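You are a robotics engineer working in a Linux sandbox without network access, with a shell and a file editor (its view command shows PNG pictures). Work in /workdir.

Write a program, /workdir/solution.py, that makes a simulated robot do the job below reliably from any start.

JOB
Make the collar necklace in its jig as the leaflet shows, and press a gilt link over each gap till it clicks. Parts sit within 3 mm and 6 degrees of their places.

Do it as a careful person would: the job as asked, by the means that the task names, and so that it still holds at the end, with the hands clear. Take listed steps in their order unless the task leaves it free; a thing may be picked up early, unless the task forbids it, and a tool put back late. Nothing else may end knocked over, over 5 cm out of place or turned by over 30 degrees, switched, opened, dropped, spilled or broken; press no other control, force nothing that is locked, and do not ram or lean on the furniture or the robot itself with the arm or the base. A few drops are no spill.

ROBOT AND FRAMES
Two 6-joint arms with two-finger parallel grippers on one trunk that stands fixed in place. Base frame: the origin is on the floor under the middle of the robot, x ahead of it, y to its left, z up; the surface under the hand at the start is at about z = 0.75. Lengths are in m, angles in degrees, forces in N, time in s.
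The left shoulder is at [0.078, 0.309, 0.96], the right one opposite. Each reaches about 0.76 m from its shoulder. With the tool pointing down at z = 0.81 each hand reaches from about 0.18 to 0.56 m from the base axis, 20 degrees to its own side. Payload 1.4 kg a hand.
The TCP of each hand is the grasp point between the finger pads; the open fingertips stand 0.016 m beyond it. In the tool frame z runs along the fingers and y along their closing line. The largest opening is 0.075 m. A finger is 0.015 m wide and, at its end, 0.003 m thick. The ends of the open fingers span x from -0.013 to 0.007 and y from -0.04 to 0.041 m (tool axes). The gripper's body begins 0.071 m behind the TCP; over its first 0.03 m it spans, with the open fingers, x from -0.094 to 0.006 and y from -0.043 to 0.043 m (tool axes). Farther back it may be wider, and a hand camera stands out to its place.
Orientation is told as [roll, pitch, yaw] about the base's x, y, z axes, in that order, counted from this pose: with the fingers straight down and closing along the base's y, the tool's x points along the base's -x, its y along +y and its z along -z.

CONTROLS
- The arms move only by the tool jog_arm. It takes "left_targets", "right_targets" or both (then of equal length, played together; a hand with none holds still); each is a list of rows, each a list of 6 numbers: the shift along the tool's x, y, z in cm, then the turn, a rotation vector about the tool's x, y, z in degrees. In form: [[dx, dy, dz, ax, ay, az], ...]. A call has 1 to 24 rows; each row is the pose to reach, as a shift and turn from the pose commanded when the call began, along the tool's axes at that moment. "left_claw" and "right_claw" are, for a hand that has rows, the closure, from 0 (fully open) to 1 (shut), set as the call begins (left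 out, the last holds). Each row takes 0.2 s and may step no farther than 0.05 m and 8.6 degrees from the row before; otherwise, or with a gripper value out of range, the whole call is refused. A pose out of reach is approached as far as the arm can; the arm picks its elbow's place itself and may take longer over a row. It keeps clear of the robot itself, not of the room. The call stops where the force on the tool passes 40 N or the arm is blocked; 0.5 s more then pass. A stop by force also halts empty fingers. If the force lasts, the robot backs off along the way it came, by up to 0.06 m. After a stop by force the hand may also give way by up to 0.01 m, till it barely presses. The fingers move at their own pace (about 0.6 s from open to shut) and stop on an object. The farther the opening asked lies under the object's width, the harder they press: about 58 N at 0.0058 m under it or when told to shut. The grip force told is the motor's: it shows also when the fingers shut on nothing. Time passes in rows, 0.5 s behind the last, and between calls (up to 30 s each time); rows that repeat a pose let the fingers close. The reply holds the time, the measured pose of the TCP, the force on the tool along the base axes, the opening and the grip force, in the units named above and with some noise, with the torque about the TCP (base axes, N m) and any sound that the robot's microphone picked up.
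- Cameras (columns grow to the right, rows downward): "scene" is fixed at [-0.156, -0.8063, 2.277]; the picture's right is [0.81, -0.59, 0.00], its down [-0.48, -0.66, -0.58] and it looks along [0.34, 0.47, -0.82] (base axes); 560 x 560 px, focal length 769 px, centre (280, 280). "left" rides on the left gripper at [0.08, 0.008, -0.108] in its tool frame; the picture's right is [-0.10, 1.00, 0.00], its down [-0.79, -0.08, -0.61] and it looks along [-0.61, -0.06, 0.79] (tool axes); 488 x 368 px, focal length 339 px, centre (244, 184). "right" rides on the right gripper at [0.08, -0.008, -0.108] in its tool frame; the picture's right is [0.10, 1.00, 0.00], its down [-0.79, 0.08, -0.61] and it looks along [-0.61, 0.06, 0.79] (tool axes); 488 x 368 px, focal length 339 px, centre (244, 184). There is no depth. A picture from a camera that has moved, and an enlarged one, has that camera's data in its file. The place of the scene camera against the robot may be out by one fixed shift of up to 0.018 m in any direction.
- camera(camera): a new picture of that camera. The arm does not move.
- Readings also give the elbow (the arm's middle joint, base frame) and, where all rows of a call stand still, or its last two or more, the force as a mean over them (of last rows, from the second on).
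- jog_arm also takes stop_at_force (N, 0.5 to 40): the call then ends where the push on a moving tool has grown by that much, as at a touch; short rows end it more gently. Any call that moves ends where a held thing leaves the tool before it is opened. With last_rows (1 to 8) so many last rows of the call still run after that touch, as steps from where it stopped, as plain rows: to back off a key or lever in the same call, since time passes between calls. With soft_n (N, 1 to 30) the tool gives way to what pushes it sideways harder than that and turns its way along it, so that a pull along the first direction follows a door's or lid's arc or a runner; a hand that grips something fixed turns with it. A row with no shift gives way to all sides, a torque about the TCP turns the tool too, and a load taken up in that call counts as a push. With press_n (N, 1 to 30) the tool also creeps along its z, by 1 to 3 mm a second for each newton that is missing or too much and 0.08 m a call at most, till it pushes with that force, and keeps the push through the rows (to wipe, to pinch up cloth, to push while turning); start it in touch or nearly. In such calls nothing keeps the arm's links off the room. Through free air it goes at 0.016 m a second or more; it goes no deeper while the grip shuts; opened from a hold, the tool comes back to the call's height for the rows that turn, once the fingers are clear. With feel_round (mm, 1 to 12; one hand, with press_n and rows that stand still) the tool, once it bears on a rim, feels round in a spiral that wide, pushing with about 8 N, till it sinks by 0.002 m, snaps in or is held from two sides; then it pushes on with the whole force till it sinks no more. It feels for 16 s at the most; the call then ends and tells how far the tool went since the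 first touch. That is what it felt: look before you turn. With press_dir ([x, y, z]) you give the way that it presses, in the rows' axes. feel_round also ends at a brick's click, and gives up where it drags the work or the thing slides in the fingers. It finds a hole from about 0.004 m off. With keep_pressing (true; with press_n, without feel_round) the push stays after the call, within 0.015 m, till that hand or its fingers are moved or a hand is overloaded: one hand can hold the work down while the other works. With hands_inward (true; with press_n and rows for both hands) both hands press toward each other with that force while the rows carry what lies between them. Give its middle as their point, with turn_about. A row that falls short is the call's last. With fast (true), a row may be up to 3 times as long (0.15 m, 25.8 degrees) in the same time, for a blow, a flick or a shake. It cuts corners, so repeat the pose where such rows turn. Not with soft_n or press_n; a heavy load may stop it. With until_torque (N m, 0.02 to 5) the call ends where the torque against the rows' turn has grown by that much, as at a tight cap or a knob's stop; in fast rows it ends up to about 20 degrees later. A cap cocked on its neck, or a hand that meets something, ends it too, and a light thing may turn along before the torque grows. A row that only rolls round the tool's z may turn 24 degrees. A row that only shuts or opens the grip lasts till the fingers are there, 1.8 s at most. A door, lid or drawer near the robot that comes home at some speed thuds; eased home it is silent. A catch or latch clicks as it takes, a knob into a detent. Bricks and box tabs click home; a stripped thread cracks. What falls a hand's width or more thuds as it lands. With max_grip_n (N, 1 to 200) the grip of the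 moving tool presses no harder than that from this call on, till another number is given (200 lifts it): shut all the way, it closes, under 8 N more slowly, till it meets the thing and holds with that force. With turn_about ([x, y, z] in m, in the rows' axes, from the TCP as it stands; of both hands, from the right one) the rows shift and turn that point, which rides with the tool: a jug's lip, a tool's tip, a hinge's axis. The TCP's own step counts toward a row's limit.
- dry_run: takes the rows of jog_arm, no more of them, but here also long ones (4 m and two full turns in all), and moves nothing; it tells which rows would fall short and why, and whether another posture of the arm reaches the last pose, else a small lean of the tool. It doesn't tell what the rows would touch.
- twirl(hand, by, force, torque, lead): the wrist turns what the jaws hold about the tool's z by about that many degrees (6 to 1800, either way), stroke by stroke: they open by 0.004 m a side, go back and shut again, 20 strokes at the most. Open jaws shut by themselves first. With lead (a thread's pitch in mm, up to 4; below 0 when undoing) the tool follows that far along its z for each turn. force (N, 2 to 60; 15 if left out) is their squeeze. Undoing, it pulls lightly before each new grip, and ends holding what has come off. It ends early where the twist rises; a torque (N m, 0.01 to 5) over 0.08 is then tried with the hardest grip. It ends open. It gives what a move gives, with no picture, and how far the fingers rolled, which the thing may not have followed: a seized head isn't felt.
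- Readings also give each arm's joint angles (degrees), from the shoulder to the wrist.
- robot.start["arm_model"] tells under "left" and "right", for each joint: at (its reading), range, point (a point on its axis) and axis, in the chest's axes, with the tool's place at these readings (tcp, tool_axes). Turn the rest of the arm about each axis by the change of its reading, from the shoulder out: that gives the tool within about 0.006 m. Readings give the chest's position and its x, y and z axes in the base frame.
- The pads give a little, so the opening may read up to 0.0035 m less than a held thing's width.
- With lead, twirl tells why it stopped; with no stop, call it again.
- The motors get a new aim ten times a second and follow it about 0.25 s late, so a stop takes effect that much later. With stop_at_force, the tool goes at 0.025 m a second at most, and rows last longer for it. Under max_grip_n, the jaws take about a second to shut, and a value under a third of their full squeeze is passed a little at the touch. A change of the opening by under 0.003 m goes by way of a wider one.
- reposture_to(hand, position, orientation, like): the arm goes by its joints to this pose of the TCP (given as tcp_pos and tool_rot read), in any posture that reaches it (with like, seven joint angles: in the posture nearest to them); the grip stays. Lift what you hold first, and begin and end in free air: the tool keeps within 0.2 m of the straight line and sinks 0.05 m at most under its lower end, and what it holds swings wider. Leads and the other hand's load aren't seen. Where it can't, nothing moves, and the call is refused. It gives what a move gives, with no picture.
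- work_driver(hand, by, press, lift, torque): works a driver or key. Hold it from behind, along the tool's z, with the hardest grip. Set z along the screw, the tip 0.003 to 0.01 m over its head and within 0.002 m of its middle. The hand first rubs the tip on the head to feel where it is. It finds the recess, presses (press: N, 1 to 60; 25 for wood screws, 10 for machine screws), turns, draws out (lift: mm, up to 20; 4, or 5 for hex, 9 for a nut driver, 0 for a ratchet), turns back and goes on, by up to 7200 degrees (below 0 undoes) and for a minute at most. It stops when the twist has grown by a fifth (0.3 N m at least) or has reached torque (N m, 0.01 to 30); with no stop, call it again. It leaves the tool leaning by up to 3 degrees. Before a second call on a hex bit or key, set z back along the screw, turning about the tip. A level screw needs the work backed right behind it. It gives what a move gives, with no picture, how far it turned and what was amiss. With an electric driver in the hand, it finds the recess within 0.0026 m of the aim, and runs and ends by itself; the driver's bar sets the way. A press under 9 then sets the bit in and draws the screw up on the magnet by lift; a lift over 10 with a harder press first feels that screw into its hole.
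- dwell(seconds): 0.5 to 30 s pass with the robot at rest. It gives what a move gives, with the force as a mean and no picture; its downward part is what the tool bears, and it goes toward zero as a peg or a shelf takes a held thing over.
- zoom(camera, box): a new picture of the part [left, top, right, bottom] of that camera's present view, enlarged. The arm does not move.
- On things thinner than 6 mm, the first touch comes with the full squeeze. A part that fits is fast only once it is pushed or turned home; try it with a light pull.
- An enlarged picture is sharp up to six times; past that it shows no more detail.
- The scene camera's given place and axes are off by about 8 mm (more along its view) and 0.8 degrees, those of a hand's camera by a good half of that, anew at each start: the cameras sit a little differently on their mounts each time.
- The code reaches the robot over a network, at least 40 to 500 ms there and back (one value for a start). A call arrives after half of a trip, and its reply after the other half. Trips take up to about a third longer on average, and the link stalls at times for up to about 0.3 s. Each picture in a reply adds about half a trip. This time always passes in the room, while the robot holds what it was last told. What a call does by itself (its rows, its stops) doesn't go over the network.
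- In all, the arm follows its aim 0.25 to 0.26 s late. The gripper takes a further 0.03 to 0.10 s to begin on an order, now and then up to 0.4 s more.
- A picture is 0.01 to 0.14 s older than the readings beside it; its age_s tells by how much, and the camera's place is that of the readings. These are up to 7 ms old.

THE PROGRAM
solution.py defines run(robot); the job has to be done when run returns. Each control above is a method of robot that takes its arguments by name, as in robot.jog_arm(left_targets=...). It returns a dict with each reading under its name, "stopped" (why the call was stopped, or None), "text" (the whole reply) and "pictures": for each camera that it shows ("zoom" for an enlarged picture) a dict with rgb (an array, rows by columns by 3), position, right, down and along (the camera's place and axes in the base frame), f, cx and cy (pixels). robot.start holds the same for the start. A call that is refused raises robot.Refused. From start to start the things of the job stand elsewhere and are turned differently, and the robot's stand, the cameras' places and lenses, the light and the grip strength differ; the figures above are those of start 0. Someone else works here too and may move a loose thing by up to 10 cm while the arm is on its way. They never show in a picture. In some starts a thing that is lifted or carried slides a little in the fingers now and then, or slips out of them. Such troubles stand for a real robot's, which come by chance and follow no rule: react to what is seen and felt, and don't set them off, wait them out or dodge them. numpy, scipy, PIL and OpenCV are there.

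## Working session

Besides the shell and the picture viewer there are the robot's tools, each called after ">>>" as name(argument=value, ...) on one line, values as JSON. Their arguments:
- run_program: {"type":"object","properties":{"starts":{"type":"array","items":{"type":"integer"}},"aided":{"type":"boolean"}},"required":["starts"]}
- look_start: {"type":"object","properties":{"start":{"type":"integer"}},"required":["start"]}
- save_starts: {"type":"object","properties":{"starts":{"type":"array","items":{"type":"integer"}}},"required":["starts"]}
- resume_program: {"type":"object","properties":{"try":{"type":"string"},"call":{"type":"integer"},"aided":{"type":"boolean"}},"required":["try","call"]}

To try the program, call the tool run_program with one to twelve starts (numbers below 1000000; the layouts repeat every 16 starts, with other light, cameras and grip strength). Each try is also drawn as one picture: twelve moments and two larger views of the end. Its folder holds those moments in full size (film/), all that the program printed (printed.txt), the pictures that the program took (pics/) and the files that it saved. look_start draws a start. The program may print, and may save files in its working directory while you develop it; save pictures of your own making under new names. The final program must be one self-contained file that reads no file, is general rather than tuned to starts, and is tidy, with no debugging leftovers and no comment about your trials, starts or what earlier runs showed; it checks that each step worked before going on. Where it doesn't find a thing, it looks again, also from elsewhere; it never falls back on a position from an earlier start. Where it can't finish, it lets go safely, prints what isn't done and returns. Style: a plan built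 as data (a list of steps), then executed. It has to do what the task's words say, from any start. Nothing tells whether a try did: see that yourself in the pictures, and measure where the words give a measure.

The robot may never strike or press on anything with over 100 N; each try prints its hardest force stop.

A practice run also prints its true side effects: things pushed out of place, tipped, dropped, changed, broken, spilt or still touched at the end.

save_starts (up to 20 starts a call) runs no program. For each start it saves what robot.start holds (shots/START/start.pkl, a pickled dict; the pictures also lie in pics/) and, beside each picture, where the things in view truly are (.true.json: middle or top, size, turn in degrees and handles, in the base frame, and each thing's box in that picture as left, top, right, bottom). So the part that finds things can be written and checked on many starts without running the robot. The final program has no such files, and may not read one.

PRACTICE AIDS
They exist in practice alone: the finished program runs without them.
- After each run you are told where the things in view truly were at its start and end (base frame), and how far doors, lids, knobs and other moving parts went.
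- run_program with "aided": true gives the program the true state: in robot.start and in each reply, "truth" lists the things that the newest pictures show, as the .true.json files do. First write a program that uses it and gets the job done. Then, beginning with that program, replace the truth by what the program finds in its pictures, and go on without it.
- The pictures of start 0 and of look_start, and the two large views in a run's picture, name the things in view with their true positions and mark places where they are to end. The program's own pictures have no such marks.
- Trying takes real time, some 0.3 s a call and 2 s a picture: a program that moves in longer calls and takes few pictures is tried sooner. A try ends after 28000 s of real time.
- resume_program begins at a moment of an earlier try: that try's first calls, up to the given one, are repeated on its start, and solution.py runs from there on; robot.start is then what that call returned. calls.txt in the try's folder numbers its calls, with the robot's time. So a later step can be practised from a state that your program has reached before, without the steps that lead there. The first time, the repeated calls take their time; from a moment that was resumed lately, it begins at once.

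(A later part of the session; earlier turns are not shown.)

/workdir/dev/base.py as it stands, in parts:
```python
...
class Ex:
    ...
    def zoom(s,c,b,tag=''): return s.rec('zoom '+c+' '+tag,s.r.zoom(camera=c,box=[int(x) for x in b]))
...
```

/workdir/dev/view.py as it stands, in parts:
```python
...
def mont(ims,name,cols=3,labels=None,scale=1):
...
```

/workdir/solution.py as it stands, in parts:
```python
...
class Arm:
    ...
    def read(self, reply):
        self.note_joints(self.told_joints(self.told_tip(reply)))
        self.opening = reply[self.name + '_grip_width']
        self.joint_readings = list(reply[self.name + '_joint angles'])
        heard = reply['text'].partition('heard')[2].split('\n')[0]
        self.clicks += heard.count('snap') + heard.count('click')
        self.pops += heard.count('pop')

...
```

>>> run_program(starts=[22108,23117,24126,25135,26148,27159,28160,29171,30182,31193,32203,33218], aided=false)

```text
start 22108: the program ran to its end; ended at 1421 s after 682 calls; force stops 0; side effects: none; picture: runs/044_start22108/film.png
truly, at the start (base frame, m): centre plaque middle [0.316, -0.18, 0.763], turned 98.0 degrees; painted plaque middle [0.288, 0.377, 0.763], turned 117.0 degrees; painted plaque middle [0.547, 0.247, 0.763], turned -96.0 degrees; painted plaque middle [0.339, 0.261, 0.763], turned -145.0 degrees; painted plaque middle [0.474, 0.383, 0.763], turned -60.0 degrees; painted plaque middle [0.432, 0.305, 0.763], turned -34.0 degrees; painted plaque middle [0.4, 0.415, 0.763], turned -89.0 degrees; painted plaque middle [0.292, 0.112, 0.763], turned 75.0 degrees; painted plaque middle [0.544, 0.377, 0.763], turned -95.0 degrees; gilt link middle [0.613, -0.235, 0.756], turned -130.0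 degrees; gilt link middle [0.542, -0.136, 0.769], turned 62.0 degrees; gilt link middle [0.53, -0.304, 0.766], turned -27.0 degrees; gilt link middle [0.274, -0.066, 0.758], turned -84.0 degrees; gilt link middle [0.394, -0.197, 0.766], turned 62.0 degrees; gilt link middle [0.459, -0.353, 0.758], turned 124.0 degrees; gilt link middle [0.37, -0.104, 0.766], turned 176.0 degrees
truly, at the end (base frame, m): centre plaque middle [0.373, 0.052, 0.775], turned 90.0 degrees; painted plaque middle [0.403, 0.102, 0.775], turned 50.0 degrees; painted plaque middle [0.45, 0.129, 0.775], turned 10.0 degrees; painted plaque middle [0.502, -0.017, 0.775], turned -150.0 degrees; painted plaque middle [0.537, 0.024, 0.775], turned -111.0 degrees; painted plaque middle [0.537, 0.078, 0.775], turned -70.0 degrees; painted plaque middle [0.503, 0.119, 0.775], turned -31.0 degrees; painted plaque middle [0.449, -0.026, 0.775], turned 170.0 degrees; painted plaque middle [0.402, 0.001, 0.775], turned 128.0 degrees; gilt link middle [0.424, -0.014, 0.783], turned -10.0 degrees; gilt link middle [0.477, 0.126, 0.783], turned -169.0 degrees; gilt link middle [0.522, 0.1, 0.783], turned -30.0 degrees; gilt link middle [0.476, -0.023, 0.783], turned -150.0 degrees; gilt link middle [0.539, 0.051, 0.783], turned 110.0 degrees; gilt link middle [0.392, 0.026, 0.783], turned -50.0 degrees; gilt link middle [0.392, 0.078, 0.783], turned -91.0 degrees
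Done: nine plaques lie in their pockets and nine links have clicked.

start 23117: the program ran to its end; ended at 1485 s after 737 calls; force stops 0; side effects: none; picture: runs/044_start23117/film.png
truly, at the start (base frame, m): centre plaque middle [0.317, -0.254, 0.763], turned 147.0 degrees; painted plaque middle [0.355, 0.373, 0.763], turned 84.0 degrees; painted plaque middle [0.538, 0.254, 0.763], turned 86.0 degrees; painted plaque middle [0.307, 0.256, 0.763], turned 15.0 degrees; painted plaque middle [0.429, 0.39, 0.76], turned -164.0 degrees; painted plaque middle [0.411, 0.19, 0.763], turned 90.0 degrees; painted plaque middle [0.479, 0.29, 0.763], turned 90.0 degrees; painted plaque middle [0.384, 0.291, 0.763], turned -88.0 degrees; painted plaque middle [0.512, 0.38, 0.761], turned -141.0 degrees; gilt link middle [0.537, -0.425, 0.756], turned 19.0 degrees; gilt link middle [0.626, -0.223, 0.758], turned 119.0 degrees; gilt link middle [0.638, -0.341, 0.758], turned -50.0 degrees; gilt link middle [0.266, -0.083, 0.758], turned 37.0 degrees; gilt link middle [0.344, -0.329, 0.766], turned -11.0 degrees; gilt link middle [0.499, -0.191, 0.768], turned 152.0 degrees; gilt link middle [0.306, -0.168, 0.766], turned -126.0 degrees
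truly, at the end (base frame, m): centre plaque middle [0.373, 0.003, 0.775], turned 90.0 degrees; painted plaque middle [0.403, 0.053, 0.775], turned 49.0 degrees; painted plaque middle [0.448, -0.076, 0.775], turned 170.0 degrees; painted plaque middle [0.503, 0.07, 0.775], turned -31.0 degrees; painted plaque middle [0.537, -0.026, 0.775], turned -111.0 degrees; painted plaque middle [0.538, 0.028, 0.775], turned -71.0 degrees; painted plaque middle [0.502, -0.067, 0.775], turned -151.0 degrees; painted plaque middle [0.45, 0.08, 0.775], turned 10.0 degrees; painted plaque middle [0.402, -0.048, 0.775], turned 128.0 degrees; gilt link middle [0.424, -0.064, 0.783], turned -10.0 degrees; gilt link middle [0.475, -0.073, 0.783], turned -151.0 degrees; gilt link middle [0.522, 0.05, 0.783], turned -31.0 degrees; gilt link middle [0.392, -0.023, 0.783], turned 128.0 degrees; gilt link middle [0.392, 0.029, 0.783], turned -89.0 degrees; gilt link middle [0.521, -0.048, 0.783], turned 71.0 degrees; gilt link middle [0.539, 0.001, 0.783], turned -71.0 degrees
Done: nine plaques lie in their pockets and nine links have clicked.

start 24126: the program ran to its end; ended at 1868 s after 960 calls; force stops 0; side effects: none; picture: runs/044_start24126/film.png
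truly, at the start (base frame, m): centre plaque middle [0.421, -0.253, 0.763], turned 99.0 degrees; painted plaque middle [0.422, 0.128, 0.763], turned 129.0 degrees; painted plaque middle [0.597, 0.14, 0.763], turned 90.0 degrees; painted plaque middle [0.477, 0.339, 0.755], turned -2.0 degrees; painted plaque middle [0.524, 0.126, 0.763], turned 15.0 degrees; painted plaque middle [0.393, 0.247, 0.763], turned 88.0 degrees; painted plaque middle [0.341, 0.292, 0.763], turned -89.0 degrees; painted plaque middle [0.628, 0.231, 0.763], turned -3.0 degrees; gilt link middle [0.687, -0.286, 0.758], turned -136.0 degrees; gilt link middle [0.608, -0.206, 0.768], turned -23.0 degrees; gilt link middle [0.638, -0.404, 0.766], turned 59.0 degrees; gilt link middle [0.541, -0.23, 0.768], turned -70.0 degrees; gilt link middle [0.451, -0.356, 0.766], turned 60.0 degrees; gilt link middle [0.318, -0.21, 0.758], turned -135.0 degrees; gilt link middle [0.566, -0.377, 0.766], turned -175.0 degrees; gilt link middle [0.392, -0.402, 0.766], turned -44.0 degrees
truly, at the end (base frame, m): centre plaque middle [0.424, -0.049, 0.775], turned 91.0 degrees; painted plaque middle [0.454, 0.002, 0.775], turned 50.0 degrees; painted plaque middle [0.501, -0.126, 0.775], turned 171.0 degrees; painted plaque middle [0.554, -0.117, 0.775], turned -150.0 degrees; painted plaque middle [0.589, -0.022, 0.775], turned -70.0 degrees; painted plaque middle [0.589, -0.076, 0.775], turned -110.0 degrees; painted plaque middle [0.554, 0.02, 0.775], turned -29.0 degrees; painted plaque middle [0.5, 0.029, 0.775], turned 10.0 degrees; painted plaque middle [0.454, -0.099, 0.775], turned 129.0 degrees; gilt link middle [0.528, -0.124, 0.783], turned -150.0 degrees; gilt link middle [0.527, 0.026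, 0.783], turned 10.0 degrees; gilt link middle [0.591, -0.049, 0.783], turned 110.0 degrees; gilt link middle [0.443, -0.022, 0.783], turned -90.0 degrees; gilt link middle [0.573, 0.0, 0.783], turned 150.0 degrees; gilt link middle [0.444, -0.074, 0.783], turned 129.0 degrees; gilt link middle [0.573, -0.097, 0.783], turned -110.0 degrees
Done: nine plaques lie in their pockets and nine links have clicked.

start 25135: the program ran to its end; ended at 1483 s after 746 calls; force stops 0; side effects: none; picture: runs/044_start25135/film.png
truly, at the start (base frame, m): centre plaque middle [0.336, -0.299, 0.763], turned 56.0 degrees; painted plaque middle [0.374, 0.313, 0.763], turned 128.0 degrees; painted plaque middle [0.547, 0.14, 0.763], turned 90.0 degrees; painted plaque middle [0.476, 0.313, 0.763], turned -5.0 degrees; painted plaque middle [0.472, 0.241, 0.763], turned 97.0 degrees; painted plaque middle [0.411, 0.14, 0.763], turned 90.0 degrees; painted plaque middle [0.316, 0.23, 0.763], turned -82.0 degrees; painted plaque middle [0.29, 0.098, 0.763], turned 98.0 degrees; painted plaque middle [0.547, 0.24, 0.763], turned 90.0 degrees; gilt link middle [0.617, -0.388, 0.758], turned 140.0 degrees; gilt link middle [0.612, -0.278, 0.758], turned 169.0 degrees; gilt link middle [0.54, -0.457, 0.758], turned 78.0 degrees; gilt link middle [0.401, -0.271, 0.764], turned 44.0 degrees; gilt link middle [0.476, -0.388, 0.766], turned 169.0 degrees; gilt link middle [0.424, -0.402, 0.766], turned 157.0 degrees; gilt link middle [0.292, 0.025, 0.766], turned 90.0 degrees
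truly, at the end (base frame, m): centre plaque middle [0.37, -0.049, 0.775], turned 90.0 degrees; painted plaque middle [0.401, 0.002, 0.775], turned 50.0 degrees; painted plaque middle [0.447, -0.127, 0.775], turned 170.0 degrees; painted plaque middle [0.5, -0.118, 0.775], turned -151.0 degrees; painted plaque middle [0.535, -0.023, 0.775], turned -70.0 degrees; painted plaque middle [0.535, -0.077, 0.775], turned -110.0 degrees; painted plaque middle [0.501, 0.019, 0.775], turned -31.0 degrees; painted plaque middle [0.448, 0.028, 0.775], turned 10.0 degrees; painted plaque middle [0.4, -0.1, 0.775], turned 130.0 degrees; gilt link middle [0.475, 0.025, 0.783], turned -171.0 degrees; gilt link middle [0.519, -0.001, 0.783], turned 149.0 degrees; gilt link middle [0.423, -0.115, 0.783], turned -11.0 degrees; gilt link middle [0.474, -0.124, 0.783], turned 30.0 degrees; gilt link middle [0.423, 0.017, 0.783], turned -130.0 degrees; gilt link middle [0.389, -0.075, 0.783], turned -50.0 degrees; gilt link middle [0.537, -0.05, 0.783], turned -70.0 degrees
Done: nine plaques lie in their pockets and nine links have clicked.

start 26148: the program ran to its end; ended at 1985 s after 871 calls; force stops 0; side effects: none; picture: runs/044_start26148/film.png
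truly, at the start (base frame, m): centre plaque middle [0.305, -0.32, 0.763], turned -106.0 degrees; painted plaque middle [0.359, 0.278, 0.762], turned 89.0 degrees; painted plaque middle [0.547, 0.09, 0.763], turned 90.0 degrees; painted plaque middle [0.291, 0.08, 0.763], turned -6.0 degrees; painted plaque middle [0.479, 0.09, 0.763], turned 90.0 degrees; painted plaque middle [0.298, 0.166, 0.763], turned 173.0 degrees; painted plaque middle [0.392, 0.177, 0.763], turned -27.0 degrees; painted plaque middle [0.48, 0.276, 0.762], turned -37.0 degrees; painted plaque middle [0.547, 0.19, 0.763], turned 90.0 degrees; gilt link middle [0.634, -0.31, 0.758], turned 34.0 degrees; gilt link middle [0.629, -0.445, 0.758], turned 7.0 degrees; gilt link middle [0.496, -0.502, 0.758], turned 104.0 degrees; gilt link middle [0.311, -0.408, 0.766], turned 170.0 degrees; gilt link middle [0.37, -0.418, 0.766], turned -153.0 degrees; gilt link middle [0.434, -0.499, 0.758], turned -75.0 degrees; gilt link middle [0.305, -0.147, 0.766], turned 2.0 degrees
truly, at the end (base frame, m): centre plaque middle [0.371, -0.098, 0.775], turned 90.0 degrees; painted plaque middle [0.401, -0.048, 0.775], turned 49.0 degrees; painted plaque middle [0.447, -0.177, 0.775], turned 169.0 degrees; painted plaque middle [0.501, -0.168, 0.775], turned -151.0 degrees; painted plaque middle [0.536, -0.073, 0.775], turned -71.0 degrees; painted plaque middle [0.536, -0.127, 0.775], turned -110.0 degrees; painted plaque middle [0.502, -0.031, 0.775], turned -31.0 degrees; painted plaque middle [0.448, -0.021, 0.775], turned 10.0 degrees; painted plaque middle [0.401, -0.149, 0.775], turned 129.0 degrees; gilt link middle [0.39, -0.124, 0.783], turned 130.0 degrees; gilt link middle [0.519, -0.148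, 0.783], turned 69.0 degrees; gilt link middle [0.474, -0.174, 0.783], turned 29.0 degrees; gilt link middle [0.52, -0.051, 0.783], turned 150.0 degrees; gilt link middle [0.475, -0.024, 0.783], turned 10.0 degrees; gilt link middle [0.423, -0.164, 0.783], turned 169.0 degrees; gilt link middle [0.39, -0.072, 0.783], turned -90.0 degrees
join link -160: the part is not seen in the fingers
Done: nine plaques lie in their pockets and nine links have clicked.

start 27159: the program ran to its end; ended at 1966 s after 949 calls; force stops 0; side effects: none; picture: runs/044_start27159/film.png
truly, at the start (base frame, m): centre plaque middle [0.356, -0.286, 0.763], turned -98.0 degrees; painted plaque middle [0.441, 0.221, 0.763], turned -9.0 degrees; painted plaque middle [0.597, 0.14, 0.763], turned 90.0 degrees; painted plaque middle [0.362, 0.306, 0.763], turned -105.0 degrees; painted plaque middle [0.488, 0.135, 0.763], turned -38.0 degrees; painted plaque middle [0.436, 0.336, 0.761], turned 32.0 degrees; painted plaque middle [0.52, 0.324, 0.762], turned 175.0 degrees; painted plaque middle [0.393, 0.14, 0.763], turned 90.0 degrees; painted plaque middle [0.573, 0.271, 0.763], turned 1.0 degrees; gilt link middle [0.699, -0.396, 0.761], turned 139.0 degrees; gilt link middle [0.611, -0.208, 0.768], turned -123.0 degrees; gilt link middle [0.676, -0.286, 0.756], turned -74.0 degrees; gilt link middle [0.348, -0.192, 0.766], turned -22.0 degrees; gilt link middle [0.438, -0.301, 0.766], turned 45.0 degrees; gilt link middle [0.509, -0.434, 0.758], turned 164.0 degrees; gilt link middle [0.387, -0.398, 0.766], turned -134.0 degrees
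truly, at the end (base frame, m): centre plaque middle [0.421, -0.049, 0.775], turned 89.0 degrees; painted plaque middle [0.451, 0.002, 0.775], turned 50.0 degrees; painted plaque middle [0.498, -0.127, 0.775], turned 170.0 degrees; painted plaque middle [0.551, -0.118, 0.775], turned -150.0 degrees; painted plaque middle [0.586, -0.023, 0.775], turned -70.0 degrees; painted plaque middle [0.586, -0.077, 0.775], turned -110.0 degrees; painted plaque middle [0.551, 0.019, 0.775], turned -30.0 degrees; painted plaque middle [0.498, 0.028, 0.775], turned 10.0 degrees; painted plaque middle [0.451, -0.1, 0.775], turned 130.0 degrees; gilt link middle [0.57, -0.099, 0.783], turned -110.0 degrees; gilt link middle [0.587, -0.05, 0.783], turned -71.0 degrees; gilt link middle [0.525, -0.124, 0.783], turned 30.0 degrees; gilt link middle [0.44, -0.024, 0.783], turned -91.0 degrees; gilt link middle [0.44, -0.075, 0.783], turned -50.0 degrees; gilt link middle [0.569, -0.001, 0.783], turned 149.0 degrees; gilt link middle [0.474, 0.017, 0.783], turned 50.0 degrees
Done: nine plaques lie in their pockets and nine links have clicked.

start 28160: the program ran to its end; ended at 1537 s after 790 calls; force stops 0; side effects: none; picture: runs/044_start28160/film.png
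truly, at the start (base frame, m): centre plaque middle [0.335, -0.347, 0.763], turned -108.0 degrees; painted plaque middle [0.397, 0.357, 0.763], turned -82.0 degrees; painted plaque middle [0.566, 0.23, 0.763], turned -95.0 degrees; painted plaque middle [0.296, 0.336, 0.763], turned -46.0 degrees; painted plaque middle [0.471, 0.211, 0.763], turned -101.0 degrees; painted plaque middle [0.411, 0.19, 0.763], turned 90.0 degrees; painted plaque middle [0.498, 0.335, 0.763], turned 36.0 degrees; painted plaque middle [0.327, 0.197, 0.763], turned -94.0 degrees; painted plaque middle [0.59, 0.367, 0.763], turned 97.0 degrees; gilt link middle [0.571, -0.235, 0.767], turned -19.0 degrees; gilt link middle [0.627, -0.252, 0.758], turned -97.0 degrees; gilt link middle [0.626, -0.283, 0.758], turned -156.0 degrees; gilt link middle [0.461, -0.227, 0.766], turned -61.0 degrees; gilt link middle [0.305, -0.165, 0.766], turned -122.0 degrees; gilt link middle [0.48, -0.299, 0.768], turned -173.0 degrees; gilt link middle [0.335, -0.233, 0.766], turned 169.0 degrees
truly, at the end (base frame, m): centre plaque middle [0.372, 0.001, 0.775], turned 89.0 degrees; painted plaque middle [0.402, 0.052, 0.775], turned 50.0 degrees; painted plaque middle [0.448, -0.077, 0.775], turned 170.0 degrees; painted plaque middle [0.501, -0.068, 0.775], turned -150.0 degrees; painted plaque middle [0.536, 0.028, 0.775], turned -70.0 degrees; painted plaque middle [0.536, -0.027, 0.775], turned -110.0 degrees; painted plaque middle [0.502, 0.069, 0.775], turned -30.0 degrees; painted plaque middle [0.449, 0.079, 0.775], turned 9.0 degrees; painted plaque middle [0.401, -0.05, 0.775], turned 129.0 degrees; gilt link middle [0.424, -0.065, 0.783], turned -10.0 degrees; gilt link middle [0.52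, -0.048, 0.783], turned -111.0 degrees; gilt link middle [0.391, -0.025, 0.783], turned 130.0 degrees; gilt link middle [0.476, 0.076, 0.783], turned 10.0 degrees; gilt link middle [0.391, 0.027, 0.783], turned -91.0 degrees; gilt link middle [0.538, 0.001, 0.783], turned 110.0 degrees; gilt link middle [0.424, 0.067, 0.783], turned -131.0 degrees
join link -120: the fingers did not close on the part as meant
Done: nine plaques lie in their pockets and nine links have clicked.

start 29171: the program ran to its end; ended at 1821 s after 853 calls; force stops 0; side effects: none; picture: runs/044_start29171/film.png
truly, at the start (base frame, m): centre plaque middle [0.466, -0.39, 0.76], turned 156.0 degrees; painted plaque middle [0.383, 0.381, 0.761], turned -73.0 degrees; painted plaque middle [0.612, 0.203, 0.763], turned -90.0 degrees; painted plaque middle [0.405, 0.282, 0.763], turned 42.0 degrees; painted plaque middle [0.331, 0.214, 0.762], turned -87.0 degrees; painted plaque middle [0.417, 0.192, 0.763], turned 21.0 degrees; painted plaque middle [0.535, 0.21, 0.763], turned 152.0 degrees; painted plaque middle [0.476, 0.3, 0.763], turned -104.0 degrees; painted plaque middle [0.588, 0.292, 0.763], turned 94.0 degrees; gilt link middle [0.601, -0.18, 0.768], turned -70.0 degrees; gilt link middle [0.693, -0.214, 0.758], turned 50.0 degrees; gilt link middle [0.692, -0.338, 0.758], turned -160.0 degrees; gilt link middle [0.491, -0.246, 0.768], turned 54.0 degrees; gilt link middle [0.519, -0.18, 0.766], turned 58.0 degrees; gilt link middle [0.431, -0.163, 0.766], turned -13.0 degrees; gilt link middle [0.391, -0.317, 0.766], turned 34.0 degrees
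truly, at the end (base frame, m): centre plaque middle [0.421, 0.001, 0.775], turned 90.0 degrees; painted plaque middle [0.451, 0.051, 0.775], turned 50.0 degrees; painted plaque middle [0.498, -0.077, 0.775], turned 170.0 degrees; painted plaque middle [0.552, 0.069, 0.775], turned -30.0 degrees; painted plaque middle [0.586, -0.026, 0.775], turned -110.0 degrees; painted plaque middle [0.586, 0.028, 0.775], turned -71.0 degrees; painted plaque middle [0.551, -0.068, 0.775], turned -150.0 degrees; painted plaque middle [0.498, 0.079, 0.775], turned 10.0 degrees; painted plaque middle [0.452, -0.05, 0.775], turned 130.0 degrees; gilt link middle [0.57, 0.05, 0.783], turned -30.0 degrees; gilt link middle [0.474, -0.065, 0.783], turned 170.0 degrees; gilt link middle [0.525, -0.074, 0.783], turned -151.0 degrees; gilt link middle [0.588, 0.001, 0.783], turned 109.0 degrees; gilt link middle [0.441, -0.025, 0.783], turned -51.0 degrees; gilt link middle [0.441, 0.027, 0.783], turned -90.0 degrees; gilt link middle [0.525, 0.076, 0.783], turned -170.0 degrees
lay yellow -20: the part is no longer where it was
join link -40: the pegs do not find the holes
Done: nine plaques lie in their pockets and nine links have clicked.

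start 30182: the program ran to its end; ended at 1600 s after 766 calls; force stops 0; side effects: none; picture: runs/044_start30182/film.png
truly, at the start (base frame, m): centre plaque middle [0.258, -0.284, 0.763], turned 147.0 degrees; painted plaque middle [0.351, 0.352, 0.763], turned 75.0 degrees; painted plaque middle [0.534, 0.283, 0.763], turned -96.0 degrees; painted plaque middle [0.448, 0.383, 0.76], turned 161.0 degrees; painted plaque middle [0.429, 0.19, 0.763], turned 90.0 degrees; painted plaque middle [0.446, 0.305, 0.763], turned -66.0 degrees; painted plaque middle [0.367, 0.274, 0.763], turned -30.0 degrees; painted plaque middle [0.264, 0.377, 0.761], turned 173.0 degrees; painted plaque middle [0.531, 0.361, 0.763], turned 96.0 degrees; gilt link middle [0.501, -0.18, 0.768], turned -70.0 degrees; gilt link middle [0.495, -0.293, 0.768], turned 75.0 degrees; gilt link middle [0.581, -0.299, 0.758], turned -31.0 degrees; gilt link middle [0.307, -0.209, 0.766], turned 143.0 degrees; gilt link middle [0.427, -0.34, 0.766], turned -107.0 degrees; gilt link middle [0.388, -0.357, 0.766], turned 91.0 degrees; gilt link middle [0.333, -0.35, 0.766], turned -114.0 degrees
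truly, at the end (base frame, m): centre plaque middle [0.32, 0.001, 0.775], turned 90.0 degrees; painted plaque middle [0.351, 0.052, 0.775], turned 49.0 degrees; painted plaque middle [0.397, 0.078, 0.775], turned 10.0 degrees; painted plaque middle [0.451, -0.068, 0.775], turned -151.0 degrees; painted plaque middle [0.486, -0.026, 0.775], turned -110.0 degrees; painted plaque middle [0.486, 0.027, 0.775], turned -70.0 degrees; painted plaque middle [0.451, 0.069, 0.775], turned -30.0 degrees; painted plaque middle [0.398, -0.077, 0.775], turned 169.0 degrees; painted plaque middle [0.351, -0.05, 0.775], turned 131.0 degrees; gilt link middle [0.373, 0.066, 0.783], turned 50.0 degrees; gilt link middle [0.487, 0.0, 0.783], turned 110.0 degrees; gilt link middle [0.339, -0.025, 0.783], turned 130.0 degrees; gilt link middle [0.47, -0.048, 0.783], turned 70.0 degrees; gilt link middle [0.373, -0.065, 0.783], turned -10.0 degrees; gilt link middle [0.424, 0.075, 0.783], turned -169.0 degrees; gilt link middle [0.469, 0.049, 0.783], turned -30.0 degrees
Done: nine plaques lie in their pockets and nine links have clicked.

start 31193: the program ran to its end; ended at 1327 s after 681 calls; force stops 0; side effects: none; picture: runs/044_start31193/film.png
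truly, at the start (base frame, m): centre plaque middle [0.21, -0.346, 0.763], turned -91.0 degrees; painted plaque middle [0.28, 0.331, 0.761], turned -90.0 degrees; painted plaque middle [0.447, 0.14, 0.763], turned 90.0 degrees; painted plaque middle [0.367, 0.328, 0.762], turned -102.0 degrees; painted plaque middle [0.214, 0.284, 0.763], turned -148.0 degrees; painted plaque middle [0.187, 0.153, 0.763], turned -111.0 degrees; painted plaque middle [0.383, 0.167, 0.763], turned -60.0 degrees; painted plaque middle [0.243, 0.14, 0.763], turned 90.0 degrees; painted plaque middle [0.479, 0.334, 0.76], turned 171.0 degrees; gilt link middle [0.41, -0.238, 0.766], turned 101.0 degrees; gilt link middle [0.518, -0.384, 0.758], turned -129.0 degrees; gilt link middle [0.313, -0.437, 0.758], turned 82.0 degrees; gilt link middle [0.275, -0.218, 0.766], turned -80.0 degrees; gilt link middle [0.283, -0.386, 0.766], turned -71.0 degrees; gilt link middle [0.212, -0.184, 0.766], turned -90.0 degrees; gilt link middle [0.38, -0.433, 0.756], turned 15.0 degrees
truly, at the end (base frame, m): centre plaque middle [0.27, -0.048, 0.775], turned 90.0 degrees; painted plaque middle [0.301, 0.002, 0.775], turned 50.0 degrees; painted plaque middle [0.348, 0.029, 0.775], turned 10.0 degrees; painted plaque middle [0.401, -0.118, 0.775], turned -150.0 degrees; painted plaque middle [0.435, -0.077, 0.775], turned -110.0 degrees; painted plaque middle [0.436, -0.022, 0.775], turned -70.0 degrees; painted plaque middle [0.401, 0.019, 0.775], turned -31.0 degrees; painted plaque middle [0.347, -0.127, 0.775], turned 169.0 degrees; painted plaque middle [0.3, -0.099, 0.775], turned 130.0 degrees; gilt link middle [0.42, 0.0, 0.783], turned 150.0 degrees; gilt link middle [0.324, 0.017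, 0.783], turned 49.0 degrees; gilt link middle [0.29, -0.023, 0.783], turned -91.0 degrees; gilt link middle [0.375, 0.026, 0.783], turned -171.0 degrees; gilt link middle [0.375, -0.124, 0.783], turned 30.0 degrees; gilt link middle [0.437, -0.049, 0.783], turned -70.0 degrees; gilt link middle [0.323, -0.114, 0.783], turned -10.0 degrees
Done: nine plaques lie in their pockets and nine links have clicked.

start 32203: the program ran to its end; ended at 1987 s after 876 calls; force stops 0; side effects: none; picture: runs/044_start32203/film.png
truly, at the start (base frame, m): centre plaque middle [0.347, -0.136, 0.763], turned 164.0 degrees; painted plaque middle [0.389, 0.417, 0.763], turned 82.0 degrees; painted plaque middle [0.597, 0.24, 0.763], turned 90.0 degrees; painted plaque middle [0.337, 0.127, 0.763], turned -54.0 degrees; painted plaque middle [0.385, 0.318, 0.763], turned 70.0 degrees; painted plaque middle [0.566, 0.414, 0.763], turned 26.0 degrees; painted plaque middle [0.49, 0.334, 0.763], turned 33.0 degrees; painted plaque middle [0.339, 0.218, 0.763], turned 67.0 degrees; painted plaque middle [0.597, 0.34, 0.763], turned 90.0 degrees; gilt link middle [0.623, -0.223, 0.767], turned 14.0 degrees; gilt link middle [0.589, -0.295, 0.764], turned -46.0 degrees; gilt link middle [0.669, -0.182, 0.758], turned -3.0 degrees; gilt link middle [0.498, -0.304, 0.766], turned 80.0 degrees; gilt link middle [0.322, 0.045, 0.758], turned 111.0 degrees; gilt link middle [0.57, -0.351, 0.758], turned -131.0 degrees; gilt link middle [0.52, -0.106, 0.766], turned -91.0 degrees
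truly, at the end (base frame, m): centre plaque middle [0.422, 0.051, 0.775], turned 89.0 degrees; painted plaque middle [0.452, 0.101, 0.775], turned 50.0 degrees; painted plaque middle [0.498, -0.027, 0.775], turned 170.0 degrees; painted plaque middle [0.552, 0.119, 0.775], turned -30.0 degrees; painted plaque middle [0.586, 0.024, 0.775], turned -111.0 degrees; painted plaque middle [0.586, 0.078, 0.775], turned -70.0 degrees; painted plaque middle [0.552, -0.018, 0.775], turned -150.0 degrees; painted plaque middle [0.499, 0.128, 0.775], turned 10.0 degrees; painted plaque middle [0.452, 0.0, 0.775], turned 130.0 degrees; gilt link middle [0.57, 0.002, 0.783], turned 70.0 degrees; gilt link middle [0.474, -0.015, 0.783], turned -10.0 degrees; gilt link middle [0.525, -0.024, 0.783], turned 30.0 degrees; gilt link middle [0.475, 0.116, 0.783], turned 50.0 degrees; gilt link middle [0.441, 0.077, 0.783], turned 89.0 degrees; gilt link middle [0.588, 0.051, 0.783], turned -69.0 degrees; gilt link middle [0.525, 0.125, 0.783], turned -170.0 degrees
Done: nine plaques lie in their pockets and nine links have clicked.

start 33218: the program ran to its end; ended at 1458 s after 770 calls; force stops 0; side effects: none; picture: runs/044_start33218/film.png
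truly, at the start (base frame, m): centre plaque middle [0.258, -0.36, 0.763], turned 1.0 degrees; painted plaque middle [0.238, 0.262, 0.763], turned -155.0 degrees; painted plaque middle [0.447, 0.09, 0.763], turned 90.0 degrees; painted plaque middle [0.281, 0.178, 0.763], turned 157.0 degrees; painted plaque middle [0.392, 0.177, 0.763], turned -138.0 degrees; painted plaque middle [0.311, 0.09, 0.763], turned 90.0 degrees; painted plaque middle [0.394, 0.279, 0.762], turned -35.0 degrees; painted plaque middle [0.487, 0.247, 0.763], turned -112.0 degrees; gilt link middle [0.515, -0.355, 0.758], turned -46.0 degrees; gilt link middle [0.46, -0.459, 0.766], turned -75.0 degrees; gilt link middle [0.412, -0.367, 0.766], turned -90.0 degrees; gilt link middle [0.313, -0.499, 0.758], turned 124.0 degrees; gilt link middle [0.392, -0.454, 0.766], turned -162.0 degrees; gilt link middle [0.241, -0.424, 0.766], turned 41.0 degrees; gilt link middle [0.272, -0.273, 0.766], turned 10.0 degrees; gilt link middle [0.352, -0.284, 0.766], turned -110.0 degrees
truly, at the end (base frame, m): centre plaque middle [0.271, -0.101, 0.775], turned 89.0 degrees; painted plaque middle [0.301, -0.151, 0.775], turned 131.0 degrees; painted plaque middle [0.348, -0.022, 0.775], turned 10.0 degrees; painted plaque middle [0.402, -0.169, 0.775], turned -150.0 degrees; painted plaque middle [0.436, -0.127, 0.775], turned -111.0 degrees; painted plaque middle [0.436, -0.073, 0.775], turned -70.0 degrees; painted plaque middle [0.402, -0.032, 0.775], turned -30.0 degrees; painted plaque middle [0.349, -0.178, 0.775], turned 170.0 degrees; painted plaque middle [0.301, -0.05, 0.775], turned 50.0 degrees; gilt link middle [0.438, -0.1, 0.783], turned -69.0 degrees; gilt link middle [0.324,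 -0.035, 0.783], turned 51.0 degrees; gilt link middle [0.42, -0.149, 0.783], turned -110.0 degrees; gilt link middle [0.324, -0.166, 0.783], turned 170.0 degrees; gilt link middle [0.291, -0.075, 0.783], turned 89.0 degrees; gilt link middle [0.375, -0.175, 0.783], turned 30.0 degrees; gilt link middle [0.421, -0.051, 0.783], turned -30.0 degrees
Done: nine plaques lie in their pockets and nine links have clicked.
```

```bash
cd /workdir/dev && cat fin.py && python3 fin.py 044
```

```text
import glob,sys,cv2,numpy as np,json
from view import mont
ims=[];lab=[]
for d in sorted(glob.glob(f'/workdir/runs/{sys.argv[1]}_*')):
    im=cv2.imread(sorted(glob.glob(d+'/film/*.png'))[-1])[...,::-1]
    hsv=cv2.cvtColor(np.ascontiguousarray(im),cv2.COLOR_RGB2HSV); m=((hsv[...,1]>150)&(hsv[...,2]>110)).astype(np.float32)
    m[:,:220]=0; m[:,420:]=0; m[:150]=0; m[290:]=0
    _,_,_,(x,y)=cv2.minMaxLoc(cv2.GaussianBlur(m,(0,0),35))
    ims.append(cv2.resize(im[y-45:y+45,x-60:x+60],(320,240),interpolation=cv2.INTER_CUBIC)); lab.append(d[-3:]+' end')
    f=sorted(glob.glob(d+'/pics/*zoom.png'),key=lambda s:int(s.split('/')[-1].split('_')[0]))[-1]
    ims.append(cv2.resize(cv2.imread(f)[...,::-1],(320,240),interpolation=cv2.INTER_AREA)); lab.append('last link')
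mont(ims,'a',4,lab,1)
```

View /workdir/pics/a.png

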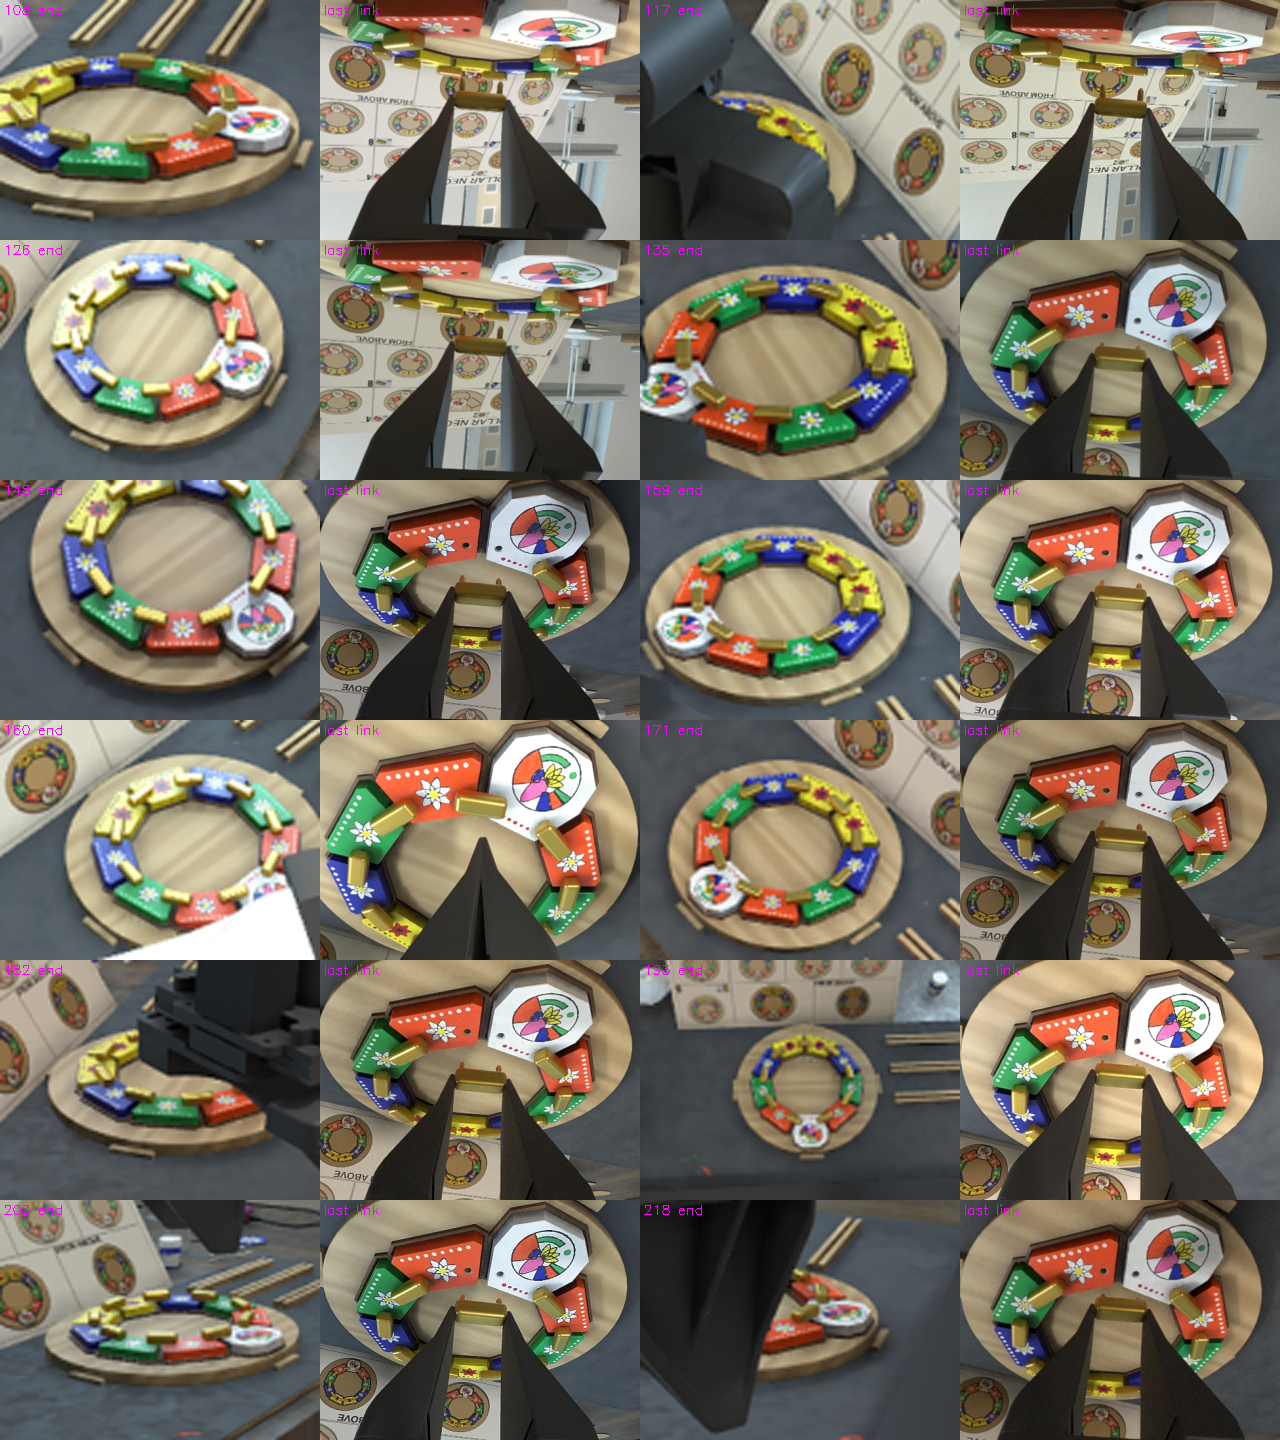

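```bash
cd /workdir/dev && cat > t106.py <<'E'
import glob,sys,cv2
from view import mont
run,a,b=sys.argv[1],int(sys.argv[2]),int(sys.argv[3])
fs=sorted(glob.glob(f'/workdir/runs/{run.replace("_","_start")}/pics/*zoom.png'),key=lambda s:int(s.split('/')[-1].split('_')[0]))[a:b or None]
mont([cv2.resize(cv2.imread(f)[...,::-1],(210,158),interpolation=cv2.INTER_AREA) for f in fs],sys.argv[4],6,[f.split('/')[-1][:-9] for f in fs],1)
E
python3 t106.py 044_26148 -30 0 a; python3 t106.py 044_28160 -48 -12 b
```

```text
(no output)
```

View /workdir/pics/a.png

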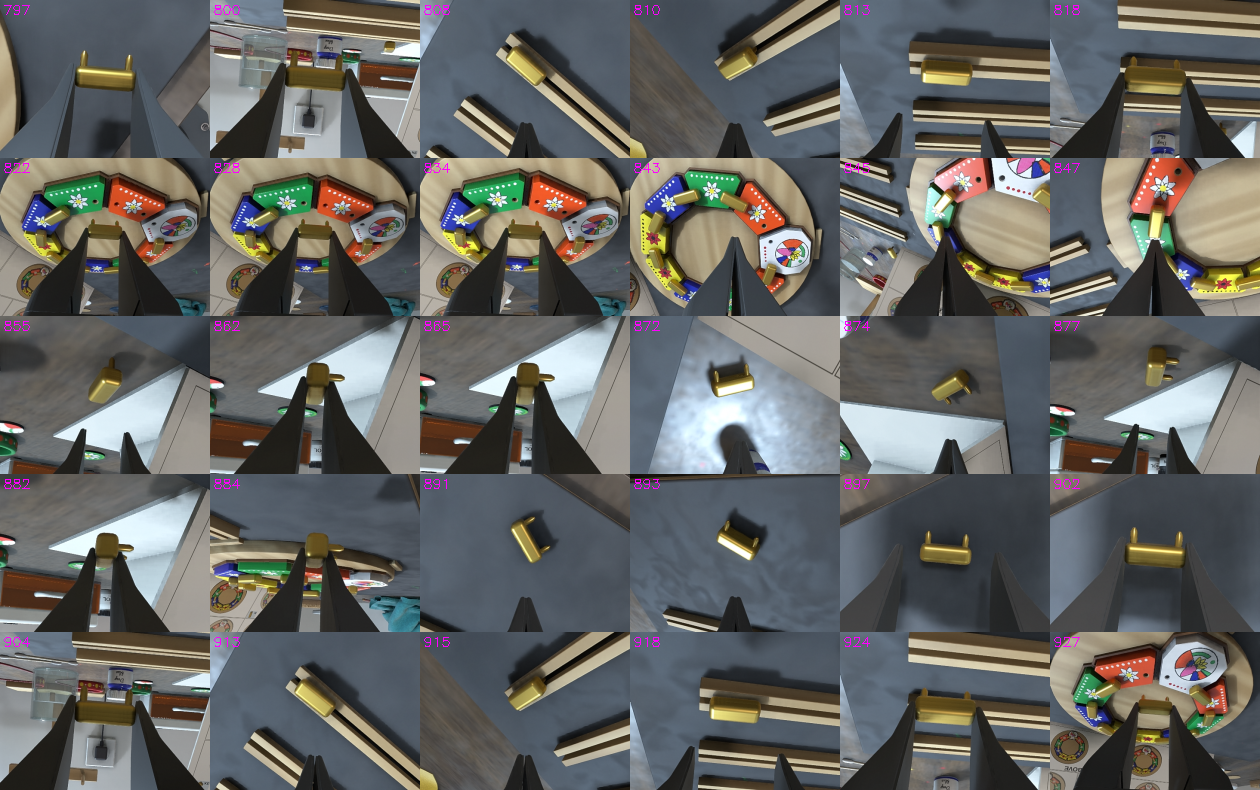

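View /workdir/pics/b.png

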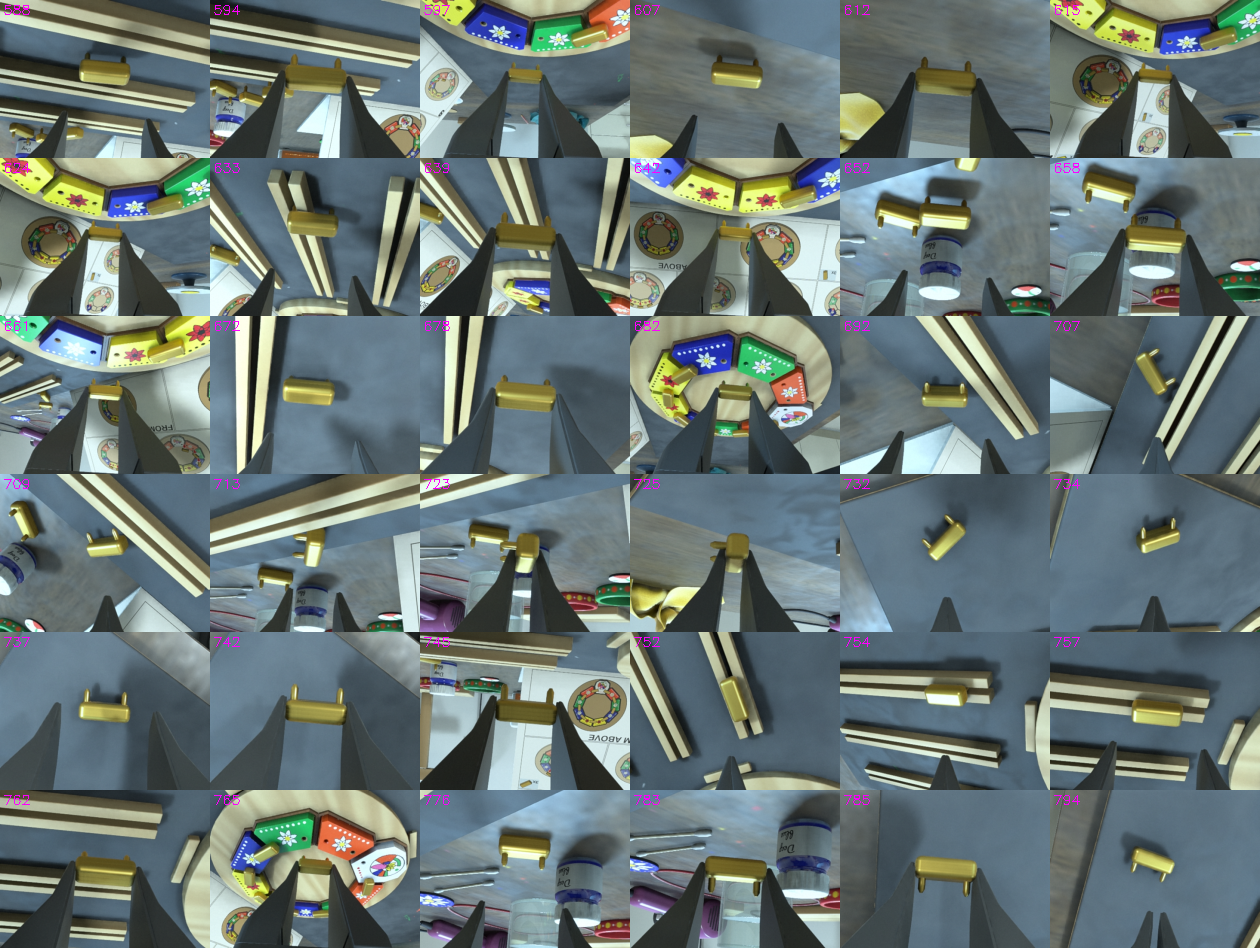

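```bash
cd /workdir; cmp solution.py solution_044.py && echo same; wc solution.py; cd dev; python3 t106.py 044_29171 -60 -24 a; ls /workdir
```

```text
same
 1906 11854 96934 solution.py
__pycache__
build.sh
dev
pics
runs
shots
solution.py
solution_030.py
solution_041.py
solution_044.py
src
src_020
src_026
src_028
src_029
src_030
src_041
src_044
start0
```

View /workdir/pics/a.png

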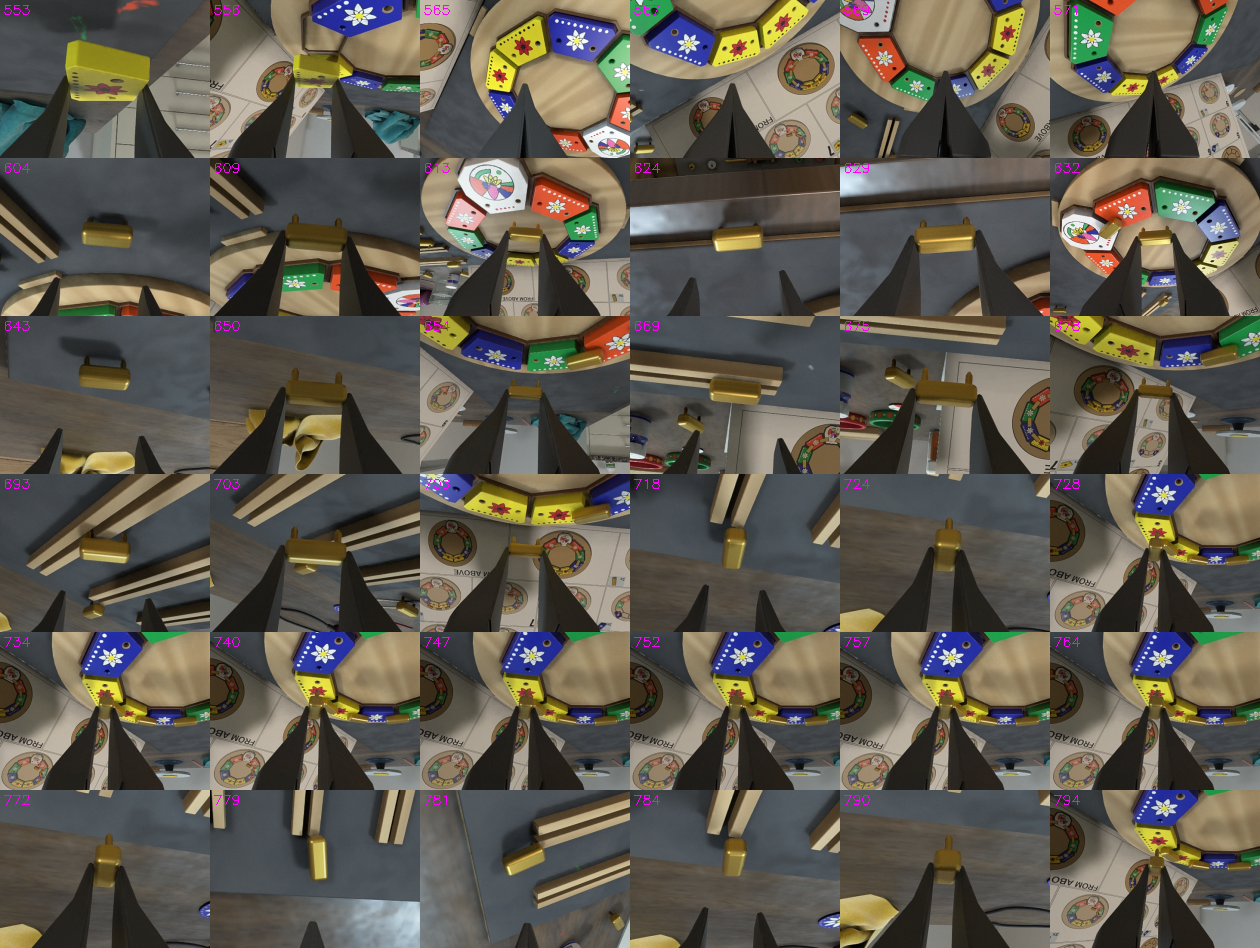

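```bash
cd /workdir; cat dev/t106.py; ls runs | tail -14; for d in runs/044_*; do echo "== $d"; cat $d/printed.txt; done; ls runs/044_29171
```

```text
import glob,sys,cv2
from view import mont
run,a,b=sys.argv[1],int(sys.argv[2]),int(sys.argv[3])
fs=sorted(glob.glob(f'/workdir/runs/{run.replace("_","_start")}/pics/*zoom.png'),key=lambda s:int(s.split('/')[-1].split('_')[0]))[a:b or None]
mont([cv2.resize(cv2.imread(f)[...,::-1],(210,158),interpolation=cv2.INTER_AREA) for f in fs],sys.argv[4],6,[f.split('/')[-1][:-9] for f in fs],1)
043_start14036
043_start16054
044_start22108
044_start23117
044_start24126
044_start25135
044_start26148
044_start27159
044_start28160
044_start29171
044_start30182
044_start31193
044_start32203
044_start33218
== runs/044_start22108
Done: nine plaques lie in their pockets and nine links have clicked.
== runs/044_start23117
Done: nine plaques lie in their pockets and nine links have clicked.
== runs/044_start24126
Done: nine plaques lie in their pockets and nine links have clicked.
== runs/044_start25135
Done: nine plaques lie in their pockets and nine links have clicked.
== runs/044_start26148
join link -160: the part is not seen in the fingers
Done: nine plaques lie in their pockets and nine links have clicked.
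== runs/044_start27159
Done: nine plaques lie in their pockets and nine links have clicked.
== runs/044_start28160
join link -120: the fingers did not close on the part as meant
Done: nine plaques lie in their pockets and nine links have clicked.
== runs/044_start29171
lay yellow -20: the part is no longer where it was
join link -40: the pegs do not find the holes
Done: nine plaques lie in their pockets and nine links have clicked.
== runs/044_start30182
Done: nine plaques lie in their pockets and nine links have clicked.
== runs/044_start31193
Done: nine plaques lie in their pockets and nine links have clicked.
== runs/044_start32203
Done: nine plaques lie in their pockets and nine links have clicked.
== runs/044_start33218
Done: nine plaques lie in their pockets and nine links have clicked.ls: cannot access 'runs/044_29171': No such file or directory
```

```bash
cd /workdir; ls runs/044_start29171 runs/044_start29171/film; cd dev; python3 t106.py 044_29171 -24 0 b; cd ..; grep -n "open(\|imwrite\|truth\|pickle\|np.load\|np.save" solution.py; python3 -c "import ast;ast.parse(open('solution.py').read());print('ok')"
```

```text
runs/044_start29171:
calls.txt
film
film.png
pics
printed.txt
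solution.py

runs/044_start29171/film:
00_0s.png
01_59s.png
02_102s.png
03_175s.png
04_275s.png
05_438s.png
06_604s.png
07_827s.png
08_1028s.png
09_1271s.png
10_1490s.png
11_1821s.png
931:        """How far the joints, as read and in truth, stay from their limits; below zero a pose is out of reach."""
ok
```

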